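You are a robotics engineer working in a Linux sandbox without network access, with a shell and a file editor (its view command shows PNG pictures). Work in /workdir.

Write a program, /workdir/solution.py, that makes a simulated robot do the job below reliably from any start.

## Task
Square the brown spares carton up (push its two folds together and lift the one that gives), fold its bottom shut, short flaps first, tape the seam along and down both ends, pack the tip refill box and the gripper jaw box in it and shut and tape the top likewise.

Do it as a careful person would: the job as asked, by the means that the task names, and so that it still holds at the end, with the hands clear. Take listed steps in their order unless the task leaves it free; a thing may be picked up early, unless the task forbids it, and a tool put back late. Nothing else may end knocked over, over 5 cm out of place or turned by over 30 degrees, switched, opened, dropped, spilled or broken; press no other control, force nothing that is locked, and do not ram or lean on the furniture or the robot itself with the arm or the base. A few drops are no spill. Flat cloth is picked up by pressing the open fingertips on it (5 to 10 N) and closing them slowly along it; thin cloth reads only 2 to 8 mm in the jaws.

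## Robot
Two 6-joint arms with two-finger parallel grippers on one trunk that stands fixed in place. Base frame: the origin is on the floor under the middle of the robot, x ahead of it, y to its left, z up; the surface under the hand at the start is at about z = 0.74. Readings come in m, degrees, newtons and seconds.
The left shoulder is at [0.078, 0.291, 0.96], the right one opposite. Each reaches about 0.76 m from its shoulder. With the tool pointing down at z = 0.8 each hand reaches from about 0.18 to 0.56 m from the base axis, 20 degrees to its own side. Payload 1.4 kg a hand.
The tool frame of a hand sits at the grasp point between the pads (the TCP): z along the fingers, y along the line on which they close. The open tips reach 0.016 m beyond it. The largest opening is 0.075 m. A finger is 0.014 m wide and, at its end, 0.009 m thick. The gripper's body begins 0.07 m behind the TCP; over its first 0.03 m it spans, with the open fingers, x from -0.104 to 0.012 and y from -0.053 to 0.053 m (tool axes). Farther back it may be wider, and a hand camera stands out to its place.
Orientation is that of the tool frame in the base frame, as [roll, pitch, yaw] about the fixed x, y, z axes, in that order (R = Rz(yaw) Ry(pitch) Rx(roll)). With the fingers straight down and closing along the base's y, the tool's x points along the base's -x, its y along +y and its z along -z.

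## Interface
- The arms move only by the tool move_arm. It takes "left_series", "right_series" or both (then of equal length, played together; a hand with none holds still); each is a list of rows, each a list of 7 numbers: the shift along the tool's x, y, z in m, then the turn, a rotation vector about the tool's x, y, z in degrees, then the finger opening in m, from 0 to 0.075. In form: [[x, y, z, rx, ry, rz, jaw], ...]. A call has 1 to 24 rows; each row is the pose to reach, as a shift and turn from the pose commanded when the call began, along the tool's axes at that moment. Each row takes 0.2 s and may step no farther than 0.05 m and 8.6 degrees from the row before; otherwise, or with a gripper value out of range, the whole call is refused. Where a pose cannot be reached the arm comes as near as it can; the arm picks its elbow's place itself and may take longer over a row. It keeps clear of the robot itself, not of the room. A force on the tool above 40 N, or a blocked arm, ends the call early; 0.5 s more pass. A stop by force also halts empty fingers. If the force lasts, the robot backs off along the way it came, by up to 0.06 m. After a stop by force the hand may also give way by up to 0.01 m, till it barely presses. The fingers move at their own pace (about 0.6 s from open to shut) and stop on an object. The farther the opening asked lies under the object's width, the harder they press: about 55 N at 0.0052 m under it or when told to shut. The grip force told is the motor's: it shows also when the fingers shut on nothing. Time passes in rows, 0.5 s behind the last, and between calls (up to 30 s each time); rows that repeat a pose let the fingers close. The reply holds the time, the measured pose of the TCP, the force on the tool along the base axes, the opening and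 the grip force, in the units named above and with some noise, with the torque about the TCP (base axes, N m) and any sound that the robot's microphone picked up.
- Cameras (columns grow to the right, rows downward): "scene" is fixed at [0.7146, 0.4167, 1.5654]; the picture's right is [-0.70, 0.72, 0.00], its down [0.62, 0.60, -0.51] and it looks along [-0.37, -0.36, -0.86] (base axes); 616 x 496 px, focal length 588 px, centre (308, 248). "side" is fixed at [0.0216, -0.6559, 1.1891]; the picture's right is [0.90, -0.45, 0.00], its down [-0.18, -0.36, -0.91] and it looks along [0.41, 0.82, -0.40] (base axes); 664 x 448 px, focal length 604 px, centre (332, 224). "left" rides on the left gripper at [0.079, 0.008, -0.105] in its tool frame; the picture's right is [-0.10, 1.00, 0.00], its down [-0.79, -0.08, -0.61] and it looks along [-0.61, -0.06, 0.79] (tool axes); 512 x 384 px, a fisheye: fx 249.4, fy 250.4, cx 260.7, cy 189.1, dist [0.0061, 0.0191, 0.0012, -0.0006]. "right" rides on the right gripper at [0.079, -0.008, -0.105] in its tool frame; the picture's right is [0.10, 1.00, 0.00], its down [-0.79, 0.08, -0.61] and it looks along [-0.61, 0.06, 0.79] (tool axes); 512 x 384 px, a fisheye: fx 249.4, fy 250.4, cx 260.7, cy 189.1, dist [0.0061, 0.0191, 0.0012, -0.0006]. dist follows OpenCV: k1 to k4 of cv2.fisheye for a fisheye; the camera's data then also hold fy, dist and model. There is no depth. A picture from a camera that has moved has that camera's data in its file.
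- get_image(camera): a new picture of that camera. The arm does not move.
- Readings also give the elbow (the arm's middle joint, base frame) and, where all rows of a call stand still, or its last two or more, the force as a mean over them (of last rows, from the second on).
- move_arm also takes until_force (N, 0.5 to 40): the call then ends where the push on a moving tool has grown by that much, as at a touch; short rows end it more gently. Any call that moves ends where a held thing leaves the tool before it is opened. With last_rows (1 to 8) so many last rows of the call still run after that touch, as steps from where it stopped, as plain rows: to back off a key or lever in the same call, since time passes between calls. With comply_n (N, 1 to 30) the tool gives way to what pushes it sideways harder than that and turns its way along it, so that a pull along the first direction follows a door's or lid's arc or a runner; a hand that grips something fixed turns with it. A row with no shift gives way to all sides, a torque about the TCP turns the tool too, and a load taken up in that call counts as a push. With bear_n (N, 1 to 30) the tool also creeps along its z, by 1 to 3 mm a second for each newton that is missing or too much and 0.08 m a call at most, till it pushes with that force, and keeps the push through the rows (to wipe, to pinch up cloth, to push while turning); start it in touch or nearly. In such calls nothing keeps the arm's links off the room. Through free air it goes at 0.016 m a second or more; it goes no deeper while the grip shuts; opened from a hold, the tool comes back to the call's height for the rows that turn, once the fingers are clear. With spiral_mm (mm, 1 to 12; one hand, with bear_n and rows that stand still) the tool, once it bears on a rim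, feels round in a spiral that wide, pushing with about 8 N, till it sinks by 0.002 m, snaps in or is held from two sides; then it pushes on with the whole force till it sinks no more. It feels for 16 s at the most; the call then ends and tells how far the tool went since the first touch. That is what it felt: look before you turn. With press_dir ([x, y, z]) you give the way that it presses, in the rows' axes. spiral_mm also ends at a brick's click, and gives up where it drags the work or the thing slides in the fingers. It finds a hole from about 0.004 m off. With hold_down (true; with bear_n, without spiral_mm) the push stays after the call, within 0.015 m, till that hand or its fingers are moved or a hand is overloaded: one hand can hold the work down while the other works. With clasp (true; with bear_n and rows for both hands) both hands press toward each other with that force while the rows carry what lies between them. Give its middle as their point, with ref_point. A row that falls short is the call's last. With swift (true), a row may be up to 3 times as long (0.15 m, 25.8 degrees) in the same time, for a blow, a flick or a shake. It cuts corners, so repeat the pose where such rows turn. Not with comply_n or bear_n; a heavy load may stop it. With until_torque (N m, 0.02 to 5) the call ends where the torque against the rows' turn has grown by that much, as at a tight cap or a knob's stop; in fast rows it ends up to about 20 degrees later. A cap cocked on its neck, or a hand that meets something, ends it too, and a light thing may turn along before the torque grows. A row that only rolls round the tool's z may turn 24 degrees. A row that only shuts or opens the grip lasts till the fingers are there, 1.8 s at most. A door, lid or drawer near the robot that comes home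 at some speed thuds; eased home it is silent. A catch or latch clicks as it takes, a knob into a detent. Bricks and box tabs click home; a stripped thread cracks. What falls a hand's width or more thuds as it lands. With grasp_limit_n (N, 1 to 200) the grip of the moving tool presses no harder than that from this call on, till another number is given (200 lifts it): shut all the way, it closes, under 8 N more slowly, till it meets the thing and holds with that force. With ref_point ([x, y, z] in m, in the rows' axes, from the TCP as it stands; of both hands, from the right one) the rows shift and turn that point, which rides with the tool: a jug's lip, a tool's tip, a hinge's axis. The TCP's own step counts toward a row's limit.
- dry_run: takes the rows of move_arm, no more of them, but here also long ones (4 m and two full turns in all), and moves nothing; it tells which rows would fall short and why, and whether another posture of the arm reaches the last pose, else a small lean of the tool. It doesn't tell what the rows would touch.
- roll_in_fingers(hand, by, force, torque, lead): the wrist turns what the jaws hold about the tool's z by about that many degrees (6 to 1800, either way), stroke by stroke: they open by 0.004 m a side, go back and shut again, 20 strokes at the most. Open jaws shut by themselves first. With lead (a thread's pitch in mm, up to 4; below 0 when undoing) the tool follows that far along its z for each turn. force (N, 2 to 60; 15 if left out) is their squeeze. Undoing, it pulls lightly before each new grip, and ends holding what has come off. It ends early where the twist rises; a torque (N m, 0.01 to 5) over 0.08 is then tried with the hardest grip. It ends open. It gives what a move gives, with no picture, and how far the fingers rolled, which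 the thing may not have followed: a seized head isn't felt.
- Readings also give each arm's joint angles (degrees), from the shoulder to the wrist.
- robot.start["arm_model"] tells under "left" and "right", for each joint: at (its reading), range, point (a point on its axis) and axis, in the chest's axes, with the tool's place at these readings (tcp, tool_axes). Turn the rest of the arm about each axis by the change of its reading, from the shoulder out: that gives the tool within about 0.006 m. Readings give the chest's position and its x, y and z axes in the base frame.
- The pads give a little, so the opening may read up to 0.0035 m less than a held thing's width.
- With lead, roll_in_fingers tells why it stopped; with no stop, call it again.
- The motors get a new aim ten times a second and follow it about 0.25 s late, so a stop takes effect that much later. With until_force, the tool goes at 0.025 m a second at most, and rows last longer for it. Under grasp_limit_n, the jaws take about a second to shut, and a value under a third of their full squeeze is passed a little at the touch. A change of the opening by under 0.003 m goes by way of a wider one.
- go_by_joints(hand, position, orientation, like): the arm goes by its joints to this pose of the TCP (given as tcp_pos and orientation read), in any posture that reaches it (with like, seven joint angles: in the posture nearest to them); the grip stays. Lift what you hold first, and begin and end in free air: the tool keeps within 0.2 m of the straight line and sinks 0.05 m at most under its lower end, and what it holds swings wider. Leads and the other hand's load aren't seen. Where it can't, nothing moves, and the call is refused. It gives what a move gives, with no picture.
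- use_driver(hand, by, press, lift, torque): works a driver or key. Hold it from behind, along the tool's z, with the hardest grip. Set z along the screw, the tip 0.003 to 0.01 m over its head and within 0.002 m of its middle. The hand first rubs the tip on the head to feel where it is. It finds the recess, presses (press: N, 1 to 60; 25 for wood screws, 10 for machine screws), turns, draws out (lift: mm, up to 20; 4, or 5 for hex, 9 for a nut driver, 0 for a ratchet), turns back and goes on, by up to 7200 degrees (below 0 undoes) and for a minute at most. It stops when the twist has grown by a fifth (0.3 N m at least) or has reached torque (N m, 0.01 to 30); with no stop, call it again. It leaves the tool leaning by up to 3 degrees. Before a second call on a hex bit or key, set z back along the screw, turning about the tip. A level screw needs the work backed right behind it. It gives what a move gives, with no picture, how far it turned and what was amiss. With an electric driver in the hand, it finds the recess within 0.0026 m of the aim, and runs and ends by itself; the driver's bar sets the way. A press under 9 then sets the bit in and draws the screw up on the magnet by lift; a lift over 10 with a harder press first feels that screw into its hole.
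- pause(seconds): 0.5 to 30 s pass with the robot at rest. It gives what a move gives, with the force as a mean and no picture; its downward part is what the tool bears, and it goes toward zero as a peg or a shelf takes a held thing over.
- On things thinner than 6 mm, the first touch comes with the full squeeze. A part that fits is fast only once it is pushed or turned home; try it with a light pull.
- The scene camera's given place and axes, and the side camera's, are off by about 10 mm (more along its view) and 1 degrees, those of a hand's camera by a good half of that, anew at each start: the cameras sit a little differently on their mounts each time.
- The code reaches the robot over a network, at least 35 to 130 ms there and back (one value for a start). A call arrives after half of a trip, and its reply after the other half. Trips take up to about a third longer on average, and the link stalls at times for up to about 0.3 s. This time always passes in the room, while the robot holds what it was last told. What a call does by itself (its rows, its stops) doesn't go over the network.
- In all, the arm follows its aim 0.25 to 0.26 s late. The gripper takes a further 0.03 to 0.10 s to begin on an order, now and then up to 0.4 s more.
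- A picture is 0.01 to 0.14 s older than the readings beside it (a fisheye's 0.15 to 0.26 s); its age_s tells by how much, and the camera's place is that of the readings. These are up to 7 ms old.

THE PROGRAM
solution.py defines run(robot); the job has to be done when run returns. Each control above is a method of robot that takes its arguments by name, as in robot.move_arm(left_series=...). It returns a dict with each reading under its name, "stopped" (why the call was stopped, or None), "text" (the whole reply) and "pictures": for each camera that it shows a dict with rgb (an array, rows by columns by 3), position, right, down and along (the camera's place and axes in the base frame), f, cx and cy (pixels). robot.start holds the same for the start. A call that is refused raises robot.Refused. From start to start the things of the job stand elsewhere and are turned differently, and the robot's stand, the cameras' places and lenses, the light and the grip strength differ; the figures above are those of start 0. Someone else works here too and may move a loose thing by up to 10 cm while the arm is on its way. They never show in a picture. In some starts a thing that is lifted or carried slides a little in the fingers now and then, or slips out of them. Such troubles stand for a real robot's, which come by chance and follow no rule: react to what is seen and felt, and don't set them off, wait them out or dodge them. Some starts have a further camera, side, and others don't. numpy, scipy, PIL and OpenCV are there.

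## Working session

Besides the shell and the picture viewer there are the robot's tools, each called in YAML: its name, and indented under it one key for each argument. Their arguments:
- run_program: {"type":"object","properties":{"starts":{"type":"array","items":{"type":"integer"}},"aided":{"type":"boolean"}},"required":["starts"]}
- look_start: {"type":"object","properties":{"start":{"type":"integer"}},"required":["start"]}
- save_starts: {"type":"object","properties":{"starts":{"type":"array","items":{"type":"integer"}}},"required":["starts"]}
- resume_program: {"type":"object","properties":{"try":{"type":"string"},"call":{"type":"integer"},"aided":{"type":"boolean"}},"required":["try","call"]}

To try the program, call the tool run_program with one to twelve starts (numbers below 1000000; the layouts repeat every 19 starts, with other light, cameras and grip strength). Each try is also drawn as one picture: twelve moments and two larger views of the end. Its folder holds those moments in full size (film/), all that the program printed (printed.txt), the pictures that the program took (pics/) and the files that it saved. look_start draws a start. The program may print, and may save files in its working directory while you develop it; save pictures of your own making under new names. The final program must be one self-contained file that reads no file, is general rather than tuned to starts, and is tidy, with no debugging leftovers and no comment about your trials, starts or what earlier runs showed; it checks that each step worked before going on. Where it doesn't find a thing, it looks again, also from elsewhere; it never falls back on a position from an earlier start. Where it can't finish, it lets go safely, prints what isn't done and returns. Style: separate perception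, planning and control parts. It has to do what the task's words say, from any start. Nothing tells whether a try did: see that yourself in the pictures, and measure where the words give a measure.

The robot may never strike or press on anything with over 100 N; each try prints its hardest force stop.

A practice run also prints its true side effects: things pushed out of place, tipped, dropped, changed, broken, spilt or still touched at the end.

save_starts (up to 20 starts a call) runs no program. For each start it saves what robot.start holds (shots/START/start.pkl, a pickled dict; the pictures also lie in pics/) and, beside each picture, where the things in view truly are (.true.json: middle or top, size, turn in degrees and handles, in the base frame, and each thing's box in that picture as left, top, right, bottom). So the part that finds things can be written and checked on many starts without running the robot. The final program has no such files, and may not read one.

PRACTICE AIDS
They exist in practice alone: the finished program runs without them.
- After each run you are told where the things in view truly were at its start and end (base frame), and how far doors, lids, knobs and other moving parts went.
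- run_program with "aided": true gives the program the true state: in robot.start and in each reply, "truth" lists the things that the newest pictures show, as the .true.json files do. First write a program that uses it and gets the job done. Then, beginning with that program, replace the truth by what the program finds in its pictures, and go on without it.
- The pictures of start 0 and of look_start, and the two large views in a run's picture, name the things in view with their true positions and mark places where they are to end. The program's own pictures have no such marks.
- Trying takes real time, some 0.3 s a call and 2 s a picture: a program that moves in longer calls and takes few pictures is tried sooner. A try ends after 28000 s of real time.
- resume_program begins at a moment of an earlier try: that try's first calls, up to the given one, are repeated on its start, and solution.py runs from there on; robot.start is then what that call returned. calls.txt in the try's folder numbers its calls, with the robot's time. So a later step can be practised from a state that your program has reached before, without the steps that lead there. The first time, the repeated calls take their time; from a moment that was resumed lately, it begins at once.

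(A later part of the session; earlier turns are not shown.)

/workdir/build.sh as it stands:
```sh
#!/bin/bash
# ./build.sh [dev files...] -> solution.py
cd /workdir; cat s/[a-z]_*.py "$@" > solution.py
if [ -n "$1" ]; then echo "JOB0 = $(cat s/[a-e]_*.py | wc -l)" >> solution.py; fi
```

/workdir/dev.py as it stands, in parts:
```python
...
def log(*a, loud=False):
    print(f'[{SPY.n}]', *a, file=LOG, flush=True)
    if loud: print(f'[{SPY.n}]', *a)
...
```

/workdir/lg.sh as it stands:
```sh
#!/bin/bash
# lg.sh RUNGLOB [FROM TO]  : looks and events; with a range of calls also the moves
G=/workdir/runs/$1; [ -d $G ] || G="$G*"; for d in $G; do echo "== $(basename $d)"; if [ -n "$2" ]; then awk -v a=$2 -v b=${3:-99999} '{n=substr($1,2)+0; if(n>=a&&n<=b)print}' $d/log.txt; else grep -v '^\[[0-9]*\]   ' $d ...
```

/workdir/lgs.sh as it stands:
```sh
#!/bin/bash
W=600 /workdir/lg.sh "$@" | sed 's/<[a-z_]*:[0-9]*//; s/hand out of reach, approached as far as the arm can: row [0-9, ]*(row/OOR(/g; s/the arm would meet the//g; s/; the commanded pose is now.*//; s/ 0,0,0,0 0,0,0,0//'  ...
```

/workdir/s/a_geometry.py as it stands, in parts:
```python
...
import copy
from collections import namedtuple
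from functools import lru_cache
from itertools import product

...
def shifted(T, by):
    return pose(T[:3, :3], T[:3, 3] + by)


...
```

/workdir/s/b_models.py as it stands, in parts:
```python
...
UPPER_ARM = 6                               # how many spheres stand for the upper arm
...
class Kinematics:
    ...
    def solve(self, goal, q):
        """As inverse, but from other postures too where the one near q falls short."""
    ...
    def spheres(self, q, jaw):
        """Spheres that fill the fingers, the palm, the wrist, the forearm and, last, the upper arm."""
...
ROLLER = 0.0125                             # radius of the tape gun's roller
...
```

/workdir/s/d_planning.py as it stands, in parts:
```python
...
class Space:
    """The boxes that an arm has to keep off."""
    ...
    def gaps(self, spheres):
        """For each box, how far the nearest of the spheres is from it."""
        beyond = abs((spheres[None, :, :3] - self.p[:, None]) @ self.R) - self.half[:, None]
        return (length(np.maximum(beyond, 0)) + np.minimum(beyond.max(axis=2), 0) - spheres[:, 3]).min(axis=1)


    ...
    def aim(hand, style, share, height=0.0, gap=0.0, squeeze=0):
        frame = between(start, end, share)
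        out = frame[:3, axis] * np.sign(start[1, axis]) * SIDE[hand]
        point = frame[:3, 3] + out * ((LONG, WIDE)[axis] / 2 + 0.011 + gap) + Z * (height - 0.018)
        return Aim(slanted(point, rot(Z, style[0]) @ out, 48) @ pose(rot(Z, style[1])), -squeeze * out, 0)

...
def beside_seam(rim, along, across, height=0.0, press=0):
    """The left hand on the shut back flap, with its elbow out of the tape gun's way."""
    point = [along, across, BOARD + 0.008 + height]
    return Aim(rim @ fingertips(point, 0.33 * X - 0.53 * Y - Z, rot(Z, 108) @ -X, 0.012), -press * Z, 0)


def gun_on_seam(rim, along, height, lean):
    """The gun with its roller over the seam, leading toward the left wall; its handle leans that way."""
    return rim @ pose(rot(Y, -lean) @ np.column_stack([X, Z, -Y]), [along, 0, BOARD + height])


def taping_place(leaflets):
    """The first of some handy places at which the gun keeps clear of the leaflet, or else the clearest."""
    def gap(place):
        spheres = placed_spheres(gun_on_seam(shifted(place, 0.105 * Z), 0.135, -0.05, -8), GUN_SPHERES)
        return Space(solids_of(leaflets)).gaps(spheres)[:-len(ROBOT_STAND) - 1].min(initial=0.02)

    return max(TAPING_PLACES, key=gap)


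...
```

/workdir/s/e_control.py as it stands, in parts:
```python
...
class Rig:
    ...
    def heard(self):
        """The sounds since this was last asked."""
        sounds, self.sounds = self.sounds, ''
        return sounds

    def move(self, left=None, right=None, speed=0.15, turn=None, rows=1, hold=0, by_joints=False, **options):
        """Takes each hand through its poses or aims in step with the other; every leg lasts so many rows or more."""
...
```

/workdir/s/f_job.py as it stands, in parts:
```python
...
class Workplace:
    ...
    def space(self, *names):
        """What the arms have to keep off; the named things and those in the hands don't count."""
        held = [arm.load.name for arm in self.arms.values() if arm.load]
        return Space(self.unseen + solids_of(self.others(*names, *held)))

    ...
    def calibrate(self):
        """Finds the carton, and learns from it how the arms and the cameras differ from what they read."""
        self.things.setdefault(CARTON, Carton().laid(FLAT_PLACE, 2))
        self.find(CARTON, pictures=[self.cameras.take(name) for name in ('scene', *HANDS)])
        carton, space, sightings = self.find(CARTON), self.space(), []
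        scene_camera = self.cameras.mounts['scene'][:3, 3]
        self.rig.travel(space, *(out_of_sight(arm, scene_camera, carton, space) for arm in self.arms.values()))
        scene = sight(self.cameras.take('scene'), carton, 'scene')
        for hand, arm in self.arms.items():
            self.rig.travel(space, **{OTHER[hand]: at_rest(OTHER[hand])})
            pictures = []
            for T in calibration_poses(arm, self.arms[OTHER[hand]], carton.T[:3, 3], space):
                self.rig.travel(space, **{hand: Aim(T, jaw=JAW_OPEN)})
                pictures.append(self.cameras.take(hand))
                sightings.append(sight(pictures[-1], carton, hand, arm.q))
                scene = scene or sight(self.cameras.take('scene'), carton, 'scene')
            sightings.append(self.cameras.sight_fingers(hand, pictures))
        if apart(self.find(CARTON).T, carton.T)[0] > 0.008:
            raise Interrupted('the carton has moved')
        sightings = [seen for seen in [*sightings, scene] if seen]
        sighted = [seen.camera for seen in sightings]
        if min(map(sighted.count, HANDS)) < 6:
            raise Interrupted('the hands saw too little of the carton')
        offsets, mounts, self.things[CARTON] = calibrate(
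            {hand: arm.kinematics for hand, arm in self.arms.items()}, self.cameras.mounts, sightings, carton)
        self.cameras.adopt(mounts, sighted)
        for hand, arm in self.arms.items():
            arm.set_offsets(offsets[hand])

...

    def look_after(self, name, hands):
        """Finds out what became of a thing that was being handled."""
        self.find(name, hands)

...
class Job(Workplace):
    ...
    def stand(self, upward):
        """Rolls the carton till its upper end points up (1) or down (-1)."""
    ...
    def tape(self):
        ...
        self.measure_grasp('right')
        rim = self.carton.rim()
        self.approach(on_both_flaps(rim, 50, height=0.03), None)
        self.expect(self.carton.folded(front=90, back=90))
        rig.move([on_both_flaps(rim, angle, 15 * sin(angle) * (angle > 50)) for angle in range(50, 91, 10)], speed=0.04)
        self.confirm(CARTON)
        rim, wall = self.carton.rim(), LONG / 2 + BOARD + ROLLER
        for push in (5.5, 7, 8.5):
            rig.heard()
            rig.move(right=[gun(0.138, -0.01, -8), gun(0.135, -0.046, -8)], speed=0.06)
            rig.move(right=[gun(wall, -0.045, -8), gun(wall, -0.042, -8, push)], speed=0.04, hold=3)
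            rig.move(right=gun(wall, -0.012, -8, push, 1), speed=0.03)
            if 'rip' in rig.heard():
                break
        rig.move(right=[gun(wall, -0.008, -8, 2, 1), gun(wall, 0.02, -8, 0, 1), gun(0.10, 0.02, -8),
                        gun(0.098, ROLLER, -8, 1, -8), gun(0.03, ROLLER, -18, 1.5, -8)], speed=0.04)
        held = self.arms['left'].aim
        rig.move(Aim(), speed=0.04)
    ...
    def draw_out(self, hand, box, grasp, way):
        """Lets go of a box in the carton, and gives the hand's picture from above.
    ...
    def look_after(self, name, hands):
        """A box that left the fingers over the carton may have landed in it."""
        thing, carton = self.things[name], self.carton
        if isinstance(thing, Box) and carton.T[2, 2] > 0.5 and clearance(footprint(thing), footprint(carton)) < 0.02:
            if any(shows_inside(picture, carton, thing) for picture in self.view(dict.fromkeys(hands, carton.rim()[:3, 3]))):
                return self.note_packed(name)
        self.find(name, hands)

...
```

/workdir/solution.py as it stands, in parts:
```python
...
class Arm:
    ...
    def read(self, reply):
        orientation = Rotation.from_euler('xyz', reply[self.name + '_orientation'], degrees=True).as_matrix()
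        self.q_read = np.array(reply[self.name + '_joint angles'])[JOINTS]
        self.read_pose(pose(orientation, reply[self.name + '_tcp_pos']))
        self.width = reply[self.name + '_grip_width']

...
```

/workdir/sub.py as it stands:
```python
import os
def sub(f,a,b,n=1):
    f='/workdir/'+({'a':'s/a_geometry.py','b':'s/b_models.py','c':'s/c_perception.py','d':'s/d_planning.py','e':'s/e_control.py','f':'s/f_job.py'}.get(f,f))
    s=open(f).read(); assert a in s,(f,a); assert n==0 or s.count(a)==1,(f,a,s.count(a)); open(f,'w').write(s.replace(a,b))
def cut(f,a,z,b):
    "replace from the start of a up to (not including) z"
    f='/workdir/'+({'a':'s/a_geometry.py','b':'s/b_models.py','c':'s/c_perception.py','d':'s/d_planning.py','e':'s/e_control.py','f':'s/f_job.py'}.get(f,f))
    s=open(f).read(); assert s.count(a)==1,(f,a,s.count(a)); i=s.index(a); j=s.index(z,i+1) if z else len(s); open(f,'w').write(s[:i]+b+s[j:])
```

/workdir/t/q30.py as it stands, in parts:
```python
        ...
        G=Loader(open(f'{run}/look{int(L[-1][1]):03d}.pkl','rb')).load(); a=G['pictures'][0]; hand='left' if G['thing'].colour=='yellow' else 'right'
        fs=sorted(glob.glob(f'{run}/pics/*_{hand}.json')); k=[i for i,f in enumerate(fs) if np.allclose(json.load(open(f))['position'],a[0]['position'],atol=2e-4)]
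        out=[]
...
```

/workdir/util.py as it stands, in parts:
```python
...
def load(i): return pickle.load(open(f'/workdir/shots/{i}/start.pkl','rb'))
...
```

```bash
cd /workdir; export OMP_NUM_THREADS=1; sed -i 's/atol=2e-4/atol=4e-3/' t/q30.py; python3 t/q30.py | sed 's/np.float64//' | awk '{printf "%s:%s %s %s; ", $1,$2,$4,$5}'; python3 - <<'E'
from sub import *
sub('f','''        for hand, arm in self.arms.items():
            if self.space().gaps(arm.spheres(arm.q)).min() < 0.025:
                self.rig.move(**{hand: shifted(arm.aim, 0.03 * Z - 0.03 * arm.aim[:3, 2])}, speed=0.08)
''','''        for hand, arm in self.arms.items():
            for step in (0.03 * (Z - arm.aim[:3, 2]), 0.03 * (Z + X)) * bool(self.space().gaps(arm.spheres(arm.q)).min() < 0.025):
                with suppress(Interrupted):
                    self.rig.move(**{hand: shifted(arm.aim, step)}, speed=0.08)
                    break
''')
cut('f','''        for hand, arm in self.arms.items():
            for step in (0.03 * (Z - arm.aim''','''    def look_after(self, name, hands):
        """Finds out''','''        for hand, arm in self.arms.items():
            if self.space().gaps(arm.spheres(arm.q)).min() < 0.025:
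                self.retreat(hand)

    def retreat(self, hand):
        """Draws a hand up and back along its fingers or, where the robot itself is in the way, up and ahead."""
        arm = self.arms[hand]
        for way in (-arm.aim[:3, 2], X):
            with suppress(Interrupted):
                return self.rig.move(**{hand: shifted(arm.aim, 0.03 * (Z + way))}, speed=0.08)

''')
sub('a','''from collections import namedtuple
''','''from collections import namedtuple
from contextlib import suppress
''')
sub('d','''.min(initial=0.02)''','''.min(initial=0.012)''')
sub('d','''def taping_place(leaflets):''','''def last_lean(arm, rim):
    """How far the gun leans at the left wall: well clear of its blade's cutting, if the wrist has that room at the robot's stand."""
    def room(lean):
        q = arm.kinematics.solve(gun_on_seam(rim, -0.13, -0.014, lean) @ arm.load.grasp, arm.q_aim)[0]
        return Space([]).gaps(arm.kinematics.spheres(q - arm.offsets, 0)[:-UPPER_ARM]).min()

    return next((lean for lean in (47, 45, 43) if room(lean) > 0.014), 41)


def taping_place(leaflets):''')
E
grep -n "47" s/f_job.py
```

```text
0.8490566037735849:1.0  ; 067_start20:485 [(1.042, (0.11))]; 067_start20:537 [(1.01, (0.06))]; 067_start32:480 [(1.061, (0.14))]; 067_start32:530 [(1.045, (0.09))]; 067_start33:520 [(1.063, (0.21))]; 067_start33:593 [(1.007, (0.06))]; 067_start34:468 [(1.055, (0.14))]; 067_start34:517 [(1.043, (0.09))]; 067_start36:498 [(1.06, (0.16))]; 067_start36:542 [(1.012, (0.08))]; 067_start37:530 [(1.055, (0.16))]; 067_start37:580 [(1.053, (0.13))]; 073_start19:568 [(1.058, (0.16))]; 073_start19:617 [(1.044, (0.09))]; 073_start22:537 [(1.056, (0.14))]; 073_start22:585 [(1.044, (0.09))]; 073_start23:505 [(1.056, (0.18))]; 073_start23:551 [(1.041, (0.09))]; 073_start24:546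 [(1.064, (0.16))]; 073_start24:593 [(1.048, (0.11))]; 073_start25:470 [(1.063, (0.16))]; 073_start25:520 [(1.042, (0.08))]; 073_start26:493 [(1.064, (0.14))]; 073_start26:542 [(1.046, (0.11))]; 073_start27:480 [(1.058, (0.12))]; 073_start27:544 [(1.005, (0.87))]; 073_start28:519 [(1.062, (0.14))]; 073_start28:564 [(1.045, (0.09))]; 558:            return astride_back_flap(rim, 0.0475, 0.003, 0.053, pull)
651:        rig.move(right=[gun(-0.04, ROLLER, 18, 1.5, -8), gun(-0.09, ROLLER, 47, 1.5, -8)], speed=0.04)
654:        rig.move(right=[gun(-0.105, ROLLER, 47, 1.5, -7), gun(-0.108, ROLLER, 47, 1, -1), gun(-0.13, 0.01, 47, 1),
655:                        gun(-0.13, -0.014, 47), gun(-wall, -0.014, 47), gun(-wall, -0.014, 47, -5.5)], speed=0.04, hold=2)
656:        rig.move(right=gun(-wall, -0.042, 47, -5.5, -1), speed=0.03)
```

```bash
cd /workdir; python3 - <<'E'
from sub import *
cut('f','''        rig.move(right=[gun(-0.04, ROLLER, 18, 1.5, -8), gun(-0.09, ROLLER, 47, 1.5, -8)], speed=0.04)''','''        rig.heard()
        for lean in (38, 30, 20):''','''        lean = last_lean(self.arms['right'], rim)
        rig.move(right=[gun(-0.04, ROLLER, 18, 1.5, -8), gun(-0.09, ROLLER, lean, 1.5, -8)], speed=0.04)
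        rig.move([beside_seam(rim, -0.02, 0.055, 0.015), beside_seam(rim, -0.02, 0.043)], speed=0.08)
        rig.move(beside_seam(rim, -0.02, 0.043, press=15), speed=0.04)
        rig.move(right=[gun(-0.105, ROLLER, lean, 1.5, -7), gun(-0.108, ROLLER, lean, 1, -1), gun(-0.13, 0.01, lean, 1),
                        gun(-0.13, -0.014, lean), gun(-wall, -0.014, lean), gun(-wall, -0.014, lean, -5.5)], speed=0.04, hold=2)
        rig.move(right=gun(-wall, -0.042, lean, -5.5, -1), speed=0.03)
''')
E
cat > tmp/x.py <<'E'
RESUME=('073_start25',607); INTS=5
_ll=last_lean
def last_lean(arm,rim):
    log('lean',_ll(arm,rim),loud=True); return 41
E
./build.sh dev.py tmp/x.py
```

```text
(no output)
```

resume_program:
  try: "073_start25"
  call: 607
  aided: true

```text
start 25: the program ran to its end; ended at 1207 s after 45 calls; force stops 1, the hardest at 40 N; side effects: none; picture: runs/076_start25/film.png
truly, at the start (base frame, m): brown spares carton middle [0.315, 0.13, 0.742], turned -102.0 degrees; tip refill box middle [0.46, 0.464, 0.761], turned -58.0 degrees; brown spares carton inside top [0.272, 0.139, 0.813], turned -102.0 degrees; gripper jaw box middle [0.447, -0.165, 0.758], turned 159.0 degrees; blue tape gun middle [0.28, -0.279, 0.769], turned -82.0 degrees; brown spares carton right top flap middle [0.361, -0.058, 0.744], turned to -0.0 degrees (shut 90.0, open 0.0); brown spares carton right wall middle [0.28, -0.041, 0.744], turned to 2.0 degrees (shut 90.0, open 0.0); brown spares carton back top flap middle [0.372, -0.024, 0.751], turned to 0.0 degrees (shut 90.0, open 0.0); brown spares carton back wall middle [0.287, -0.007, 0.751], turned to 178.0 degrees (shut 90.0, open 0.0); brown spares carton right bottom flap middle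 [0.199, -0.024, 0.744], turned to -0.0 degrees (shut 90.0, open 0.0)
truly, at the end (base frame, m): brown spares carton middle [0.347, 0.088, 0.742], turned -93.0 degrees; tip refill box middle [0.46, 0.464, 0.761], turned -58.0 degrees; brown spares carton inside top [0.303, 0.09, 0.813], turned -93.0 degrees; gripper jaw box middle [0.456, -0.342, 0.758], turned 173.0 degrees; blue tape gun middle [0.404, -0.46, 0.769], turned -169.0 degrees; brown spares carton left bottom flap middle [0.267, 0.127, 0.748], turned to 0.0 degrees (shut 90.0, open 0.0); brown spares carton left wall middle [0.349, 0.123, 0.748], turned to 2.0 degrees (shut 90.0, open 0.0); brown spares carton right wall middle [0.338, -0.087, 0.744], turned to 2.0 degrees (shut 90.0, open 0.0); brown spares carton right bottom flap middle [0.256, -0.083, 0.744], turned to -0.0 degrees (shut 90.0, open 0.0); brown spares carton front bottom flap middle [0.261, 0.092, 0.742], turned to 0.1 degrees (shut 90.0, open 0.0); brown spares carton left top flap middle [0.432, 0.119, 0.748], turned to 0.0 degrees (shut 90.0, open 0.0); brown spares carton back wall middle [0.34, -0.052, 0.751], turned to 178.0 degrees (shut 90.0, open 0.0); brown spares carton right top flap middle [0.421, -0.091, 0.744], turned to -0.0 degrees (shut 90.0, open 0.0); brown spares carton back bottom flap middle [0.254, -0.047, 0.751], turned to 0.0 degrees (shut 90.0, open 0.0); brown spares carton back top flap middle [0.426, -0.056, 0.751], turned to 0.0 degrees (shut 90.0, open 0.0); brown spares carton front top flap middle [0.434, 0.083, 0.742], turned to 0.1 degrees (shut 90.0, open 0.0)
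truly, parts that move: brown spares carton right top flap turns from 90 (shut) to 0 (open) degrees: -0 at the start, -0 to -0 on the way, -0 at the end; brown spares carton right wall turns from 90 (shut) to 0 (open) degrees: 2 at the start, 2 to 2 on the way, 2 at the end; brown spares carton back top flap turns from 90 (shut) to 0 (open) degrees: 0 at the start, 0 to 0 on the way, 0 at the end; brown spares carton back wall turns from 90 (shut) to 0 (open) degrees: 178 at the start, 178 to 178 on the way, 178 at the end; brown spares carton right bottom flap turns from 90 (shut) to 0 (open) degrees: -0 at the start, -0 to -0 on the way, -0 at the end; brown spares carton front bottom flap turns from 90 (shut) to 0 (open) degrees: 0 at the start, 0 to 0.1 on the way, 0.1 at the end; brown spares carton left bottom flap turns from 90 (shut) to 0 (open) degrees: 0 at the start, 0 to 0 on the way, 0 at the end; brown spares carton back bottom flap turns from 90 (shut) to 0 (open) degrees: 0 at the start, 0 to 0 on the way, 0 at the end
[609] INTERRUPTED approach:302<carry:456 a pose was out of reach
[622] INTERRUPTED confirm:88<approach:304 the carton has moved
Gave up: the carton is nowhere to be seen. Not done: fold the top shut and tape it; take the hands away.
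[652] END 1206s cpu 103
```

```bash
cd /workdir; C=200 ./lgs.sh 076_start25 630 700
```

```text
== 076_start25
[631] L2 find:69 carton lost 10s [411 -35 795] y-40 up1.0 w91 51,97,52,83 90,97,90,97 err [55 -47 48] 101.9
[632] view:58 l e[-2 1 -4] w0 F[-2 1 -1] 
[633] view:58 r e[2 1 1] w0 F[2 0 1] 
[636] L3 find:69 carton lost 17s [411 -35 795] y-40 up1.0 w91 51,97,52,83 90,97,90,97 err [55 -47 48] 101.9
[638] view:58 l e[1 -1 3] w0 F[0 1 1] 
[639] view:58 r e[-1 -3 -1] w0 F[-1 -1 -1] 
[642] L4 find:69 carton lost 22s [411 -35 795] y-40 up1.0 w91 51,97,52,83 90,97,90,97 err [55 -47 48] 101.9
[643] view:58 l e[-6 2 -4] w0 F[0 0 1] 
[644] view:58 r e[1 3 3] w0 F[1 0 1] 
[647] L5 find:69 carton lost 28s [411 -35 795] y-40 up1.0 w91 51,97,52,83 90,97,90,97 err [55 -47 48] 101.9
[649] back_off:247 l e[-8 2 -4] w0 F[1 0 1] r e[1 3 1] w0 F[1 1 1] 
[650] withdraw:312 l e[2 3 -3] w0 F[-1 1 -1] 
[652] withdraw:312 r e[-2 1 -2] w0 F[-2 1 -1] 
[652] END 1206s cpu 103
```

```bash
cd /workdir; diff -r s s_bak14 | grep -c '^[<>]'
sed -n '/def tape(self)/,/def stow_gun/p' s/f_job.py | sed -n 20,42p; cat t/mock.py | head -30
```

```text
55
                break
        rig.move(right=[gun(wall, -0.008, -8, 2, 1), gun(wall, 0.02, -8, 0, 1), gun(0.10, 0.02, -8),
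                        gun(0.098, ROLLER, -8, 1, -8), gun(0.03, ROLLER, -18, 1.5, -8)], speed=0.04)
        held = self.arms['left'].aim
        rig.move(Aim(), speed=0.04)
        rig.move([shifted(held, rim[:3, :3] @ step) for step in ([-0.01, 0, 0.03], [-0.03, 0.08, 0.03])])
        rig.move(beside_seam(rim, -0.04, 0.095, 0.025), by_joints=True)
        lean = last_lean(self.arms['right'], rim)
        rig.move(right=[gun(-0.04, ROLLER, 18, 1.5, -8), gun(-0.09, ROLLER, lean, 1.5, -8)], speed=0.04)
        rig.move([beside_seam(rim, -0.02, 0.055, 0.015), beside_seam(rim, -0.02, 0.043)], speed=0.08)
        rig.move(beside_seam(rim, -0.02, 0.043, press=15), speed=0.04)
        rig.move(right=[gun(-0.105, ROLLER, lean, 1.5, -7), gun(-0.108, ROLLER, lean, 1, -1), gun(-0.13, 0.01, lean, 1),
                        gun(-0.13, -0.014, lean), gun(-wall, -0.014, lean), gun(-wall, -0.014, lean, -5.5)], speed=0.04, hold=2)
        rig.move(right=gun(-wall, -0.042, lean, -5.5, -1), speed=0.03)
        rig.heard()
        for lean in (38, 30, 20):
            rig.move(right=gun(-wall, -0.042, lean, -4), speed=0.04)
            if 'snap' in rig.heard():
                break
        self.strip_laid = True
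        rig.move(right=[gun(-wall, -0.042, lean), gun(-0.136, -0.04, lean), gun(-0.138, -0.04, 35)], speed=0.06)
        rig.move([Aim(), shifted(self.arms['left'].aim, [-0.01, 0.01, 0.02])], speed=0.06)
        rig.travel(self.space(), at_rest('left'))
exec(open('/workdir/t/env.py').read())
FOUND=pickle.load(open('/workdir/tmp/found.pkl','rb'))
LOW=[]; EX=np.r_[np.zeros(26),np.full(25,0.003),np.zeros(4),0,0,0,0,-0.005,0.012,0.02,0,0.03,0.03,0.02,np.full(7,0.035),0.045,np.full(5,0.03)]
class Mock:
    class Refused(Exception): pass
    def __init__(s,i):
        s.start=load(i); s.cur=dict(s.start); s.n=0; s.job=None; s.notes={}; s.pics=0
        s.cmd={h:pose(Rotation.from_euler('xyz',s.start[h+'_orientation'],degrees=True).as_matrix(),s.start[h+'_tcp_pos']) for h in K}
    def note(s,kind,val):
        f=sys._getframe(1); names=[]
        while f:
            if f.f_code.co_filename.endswith('f_job.py') and f.f_code.co_name not in('attempt','run','<lambda>'): names.append(f'{f.f_code.co_name}:{f.f_lineno}')
            f=f.f_back
        k=('<'.join(names[:2]),kind); s.notes[k]=min(s.notes.get(k,9e9),val)
    def move_arm(s,**kw):
        s.cur=dict(s.cur,pictures={},stopped=None,text=''); s.n+=1
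        track={h:[(np.array(s.cur[h+'_joint angles'])[JOINTS],s.cur[h+'_grip_width'])] for h in K}
        for h in K:
            rows=kw.get(h+'_series')
            if not rows: continue
            q=track[h][0][0]; P=np.eye(4)
            for r in rows:
                D=twist(np.array(r[:6])); d,a=apart(P,D); P=D
                assert d<=0.05 and a<=8.6
                q,e=K[h].inverse(s.cmd[h]@D,q); track[h].append((q,r[6]))
                if e>2e-3: s.note(h+' unreachable',-1000*e)
            s.cmd[h]=T=s.cmd[h]@D; w=r[6]; arm=s.job.arms[h]
            if w==0 and 'grasp_limit_n' in kw: w=min((t for t in s.job.others() if t.grip),key=lambda t:length(t.corners().mean(0)-T[:3,3])).grip.width
            elif arm.load: w=arm.load.grip.width
            s.cur.update({h+'_tcp_pos':list(T[:3,3]),h+'_orientation':list(Rotation.from_matrix(T[:3,:3]).as_euler('xyz',degrees=True)),h+'_joint angles':list(np.insert(q,2,0)),h+'_grip_width':w})
```

```bash
cd /workdir; cat > tmp/x.py <<'E'
INTS=16
_ll=last_lean
def last_lean(arm,rim):
    r=_ll(arm,rim); log('lean',r,loud=True); return r if SPY.job.packed or SPY.job.poor_strips else 41
_cs=colour_share
def colour_share(*a):
    r=_cs(*a); log('cling',round(r,2)); return r
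E
./build.sh dev.py tmp/x.py; python3 -c "import ast;ast.parse(open('solution.py').read())"
```

```text
(no output)
```

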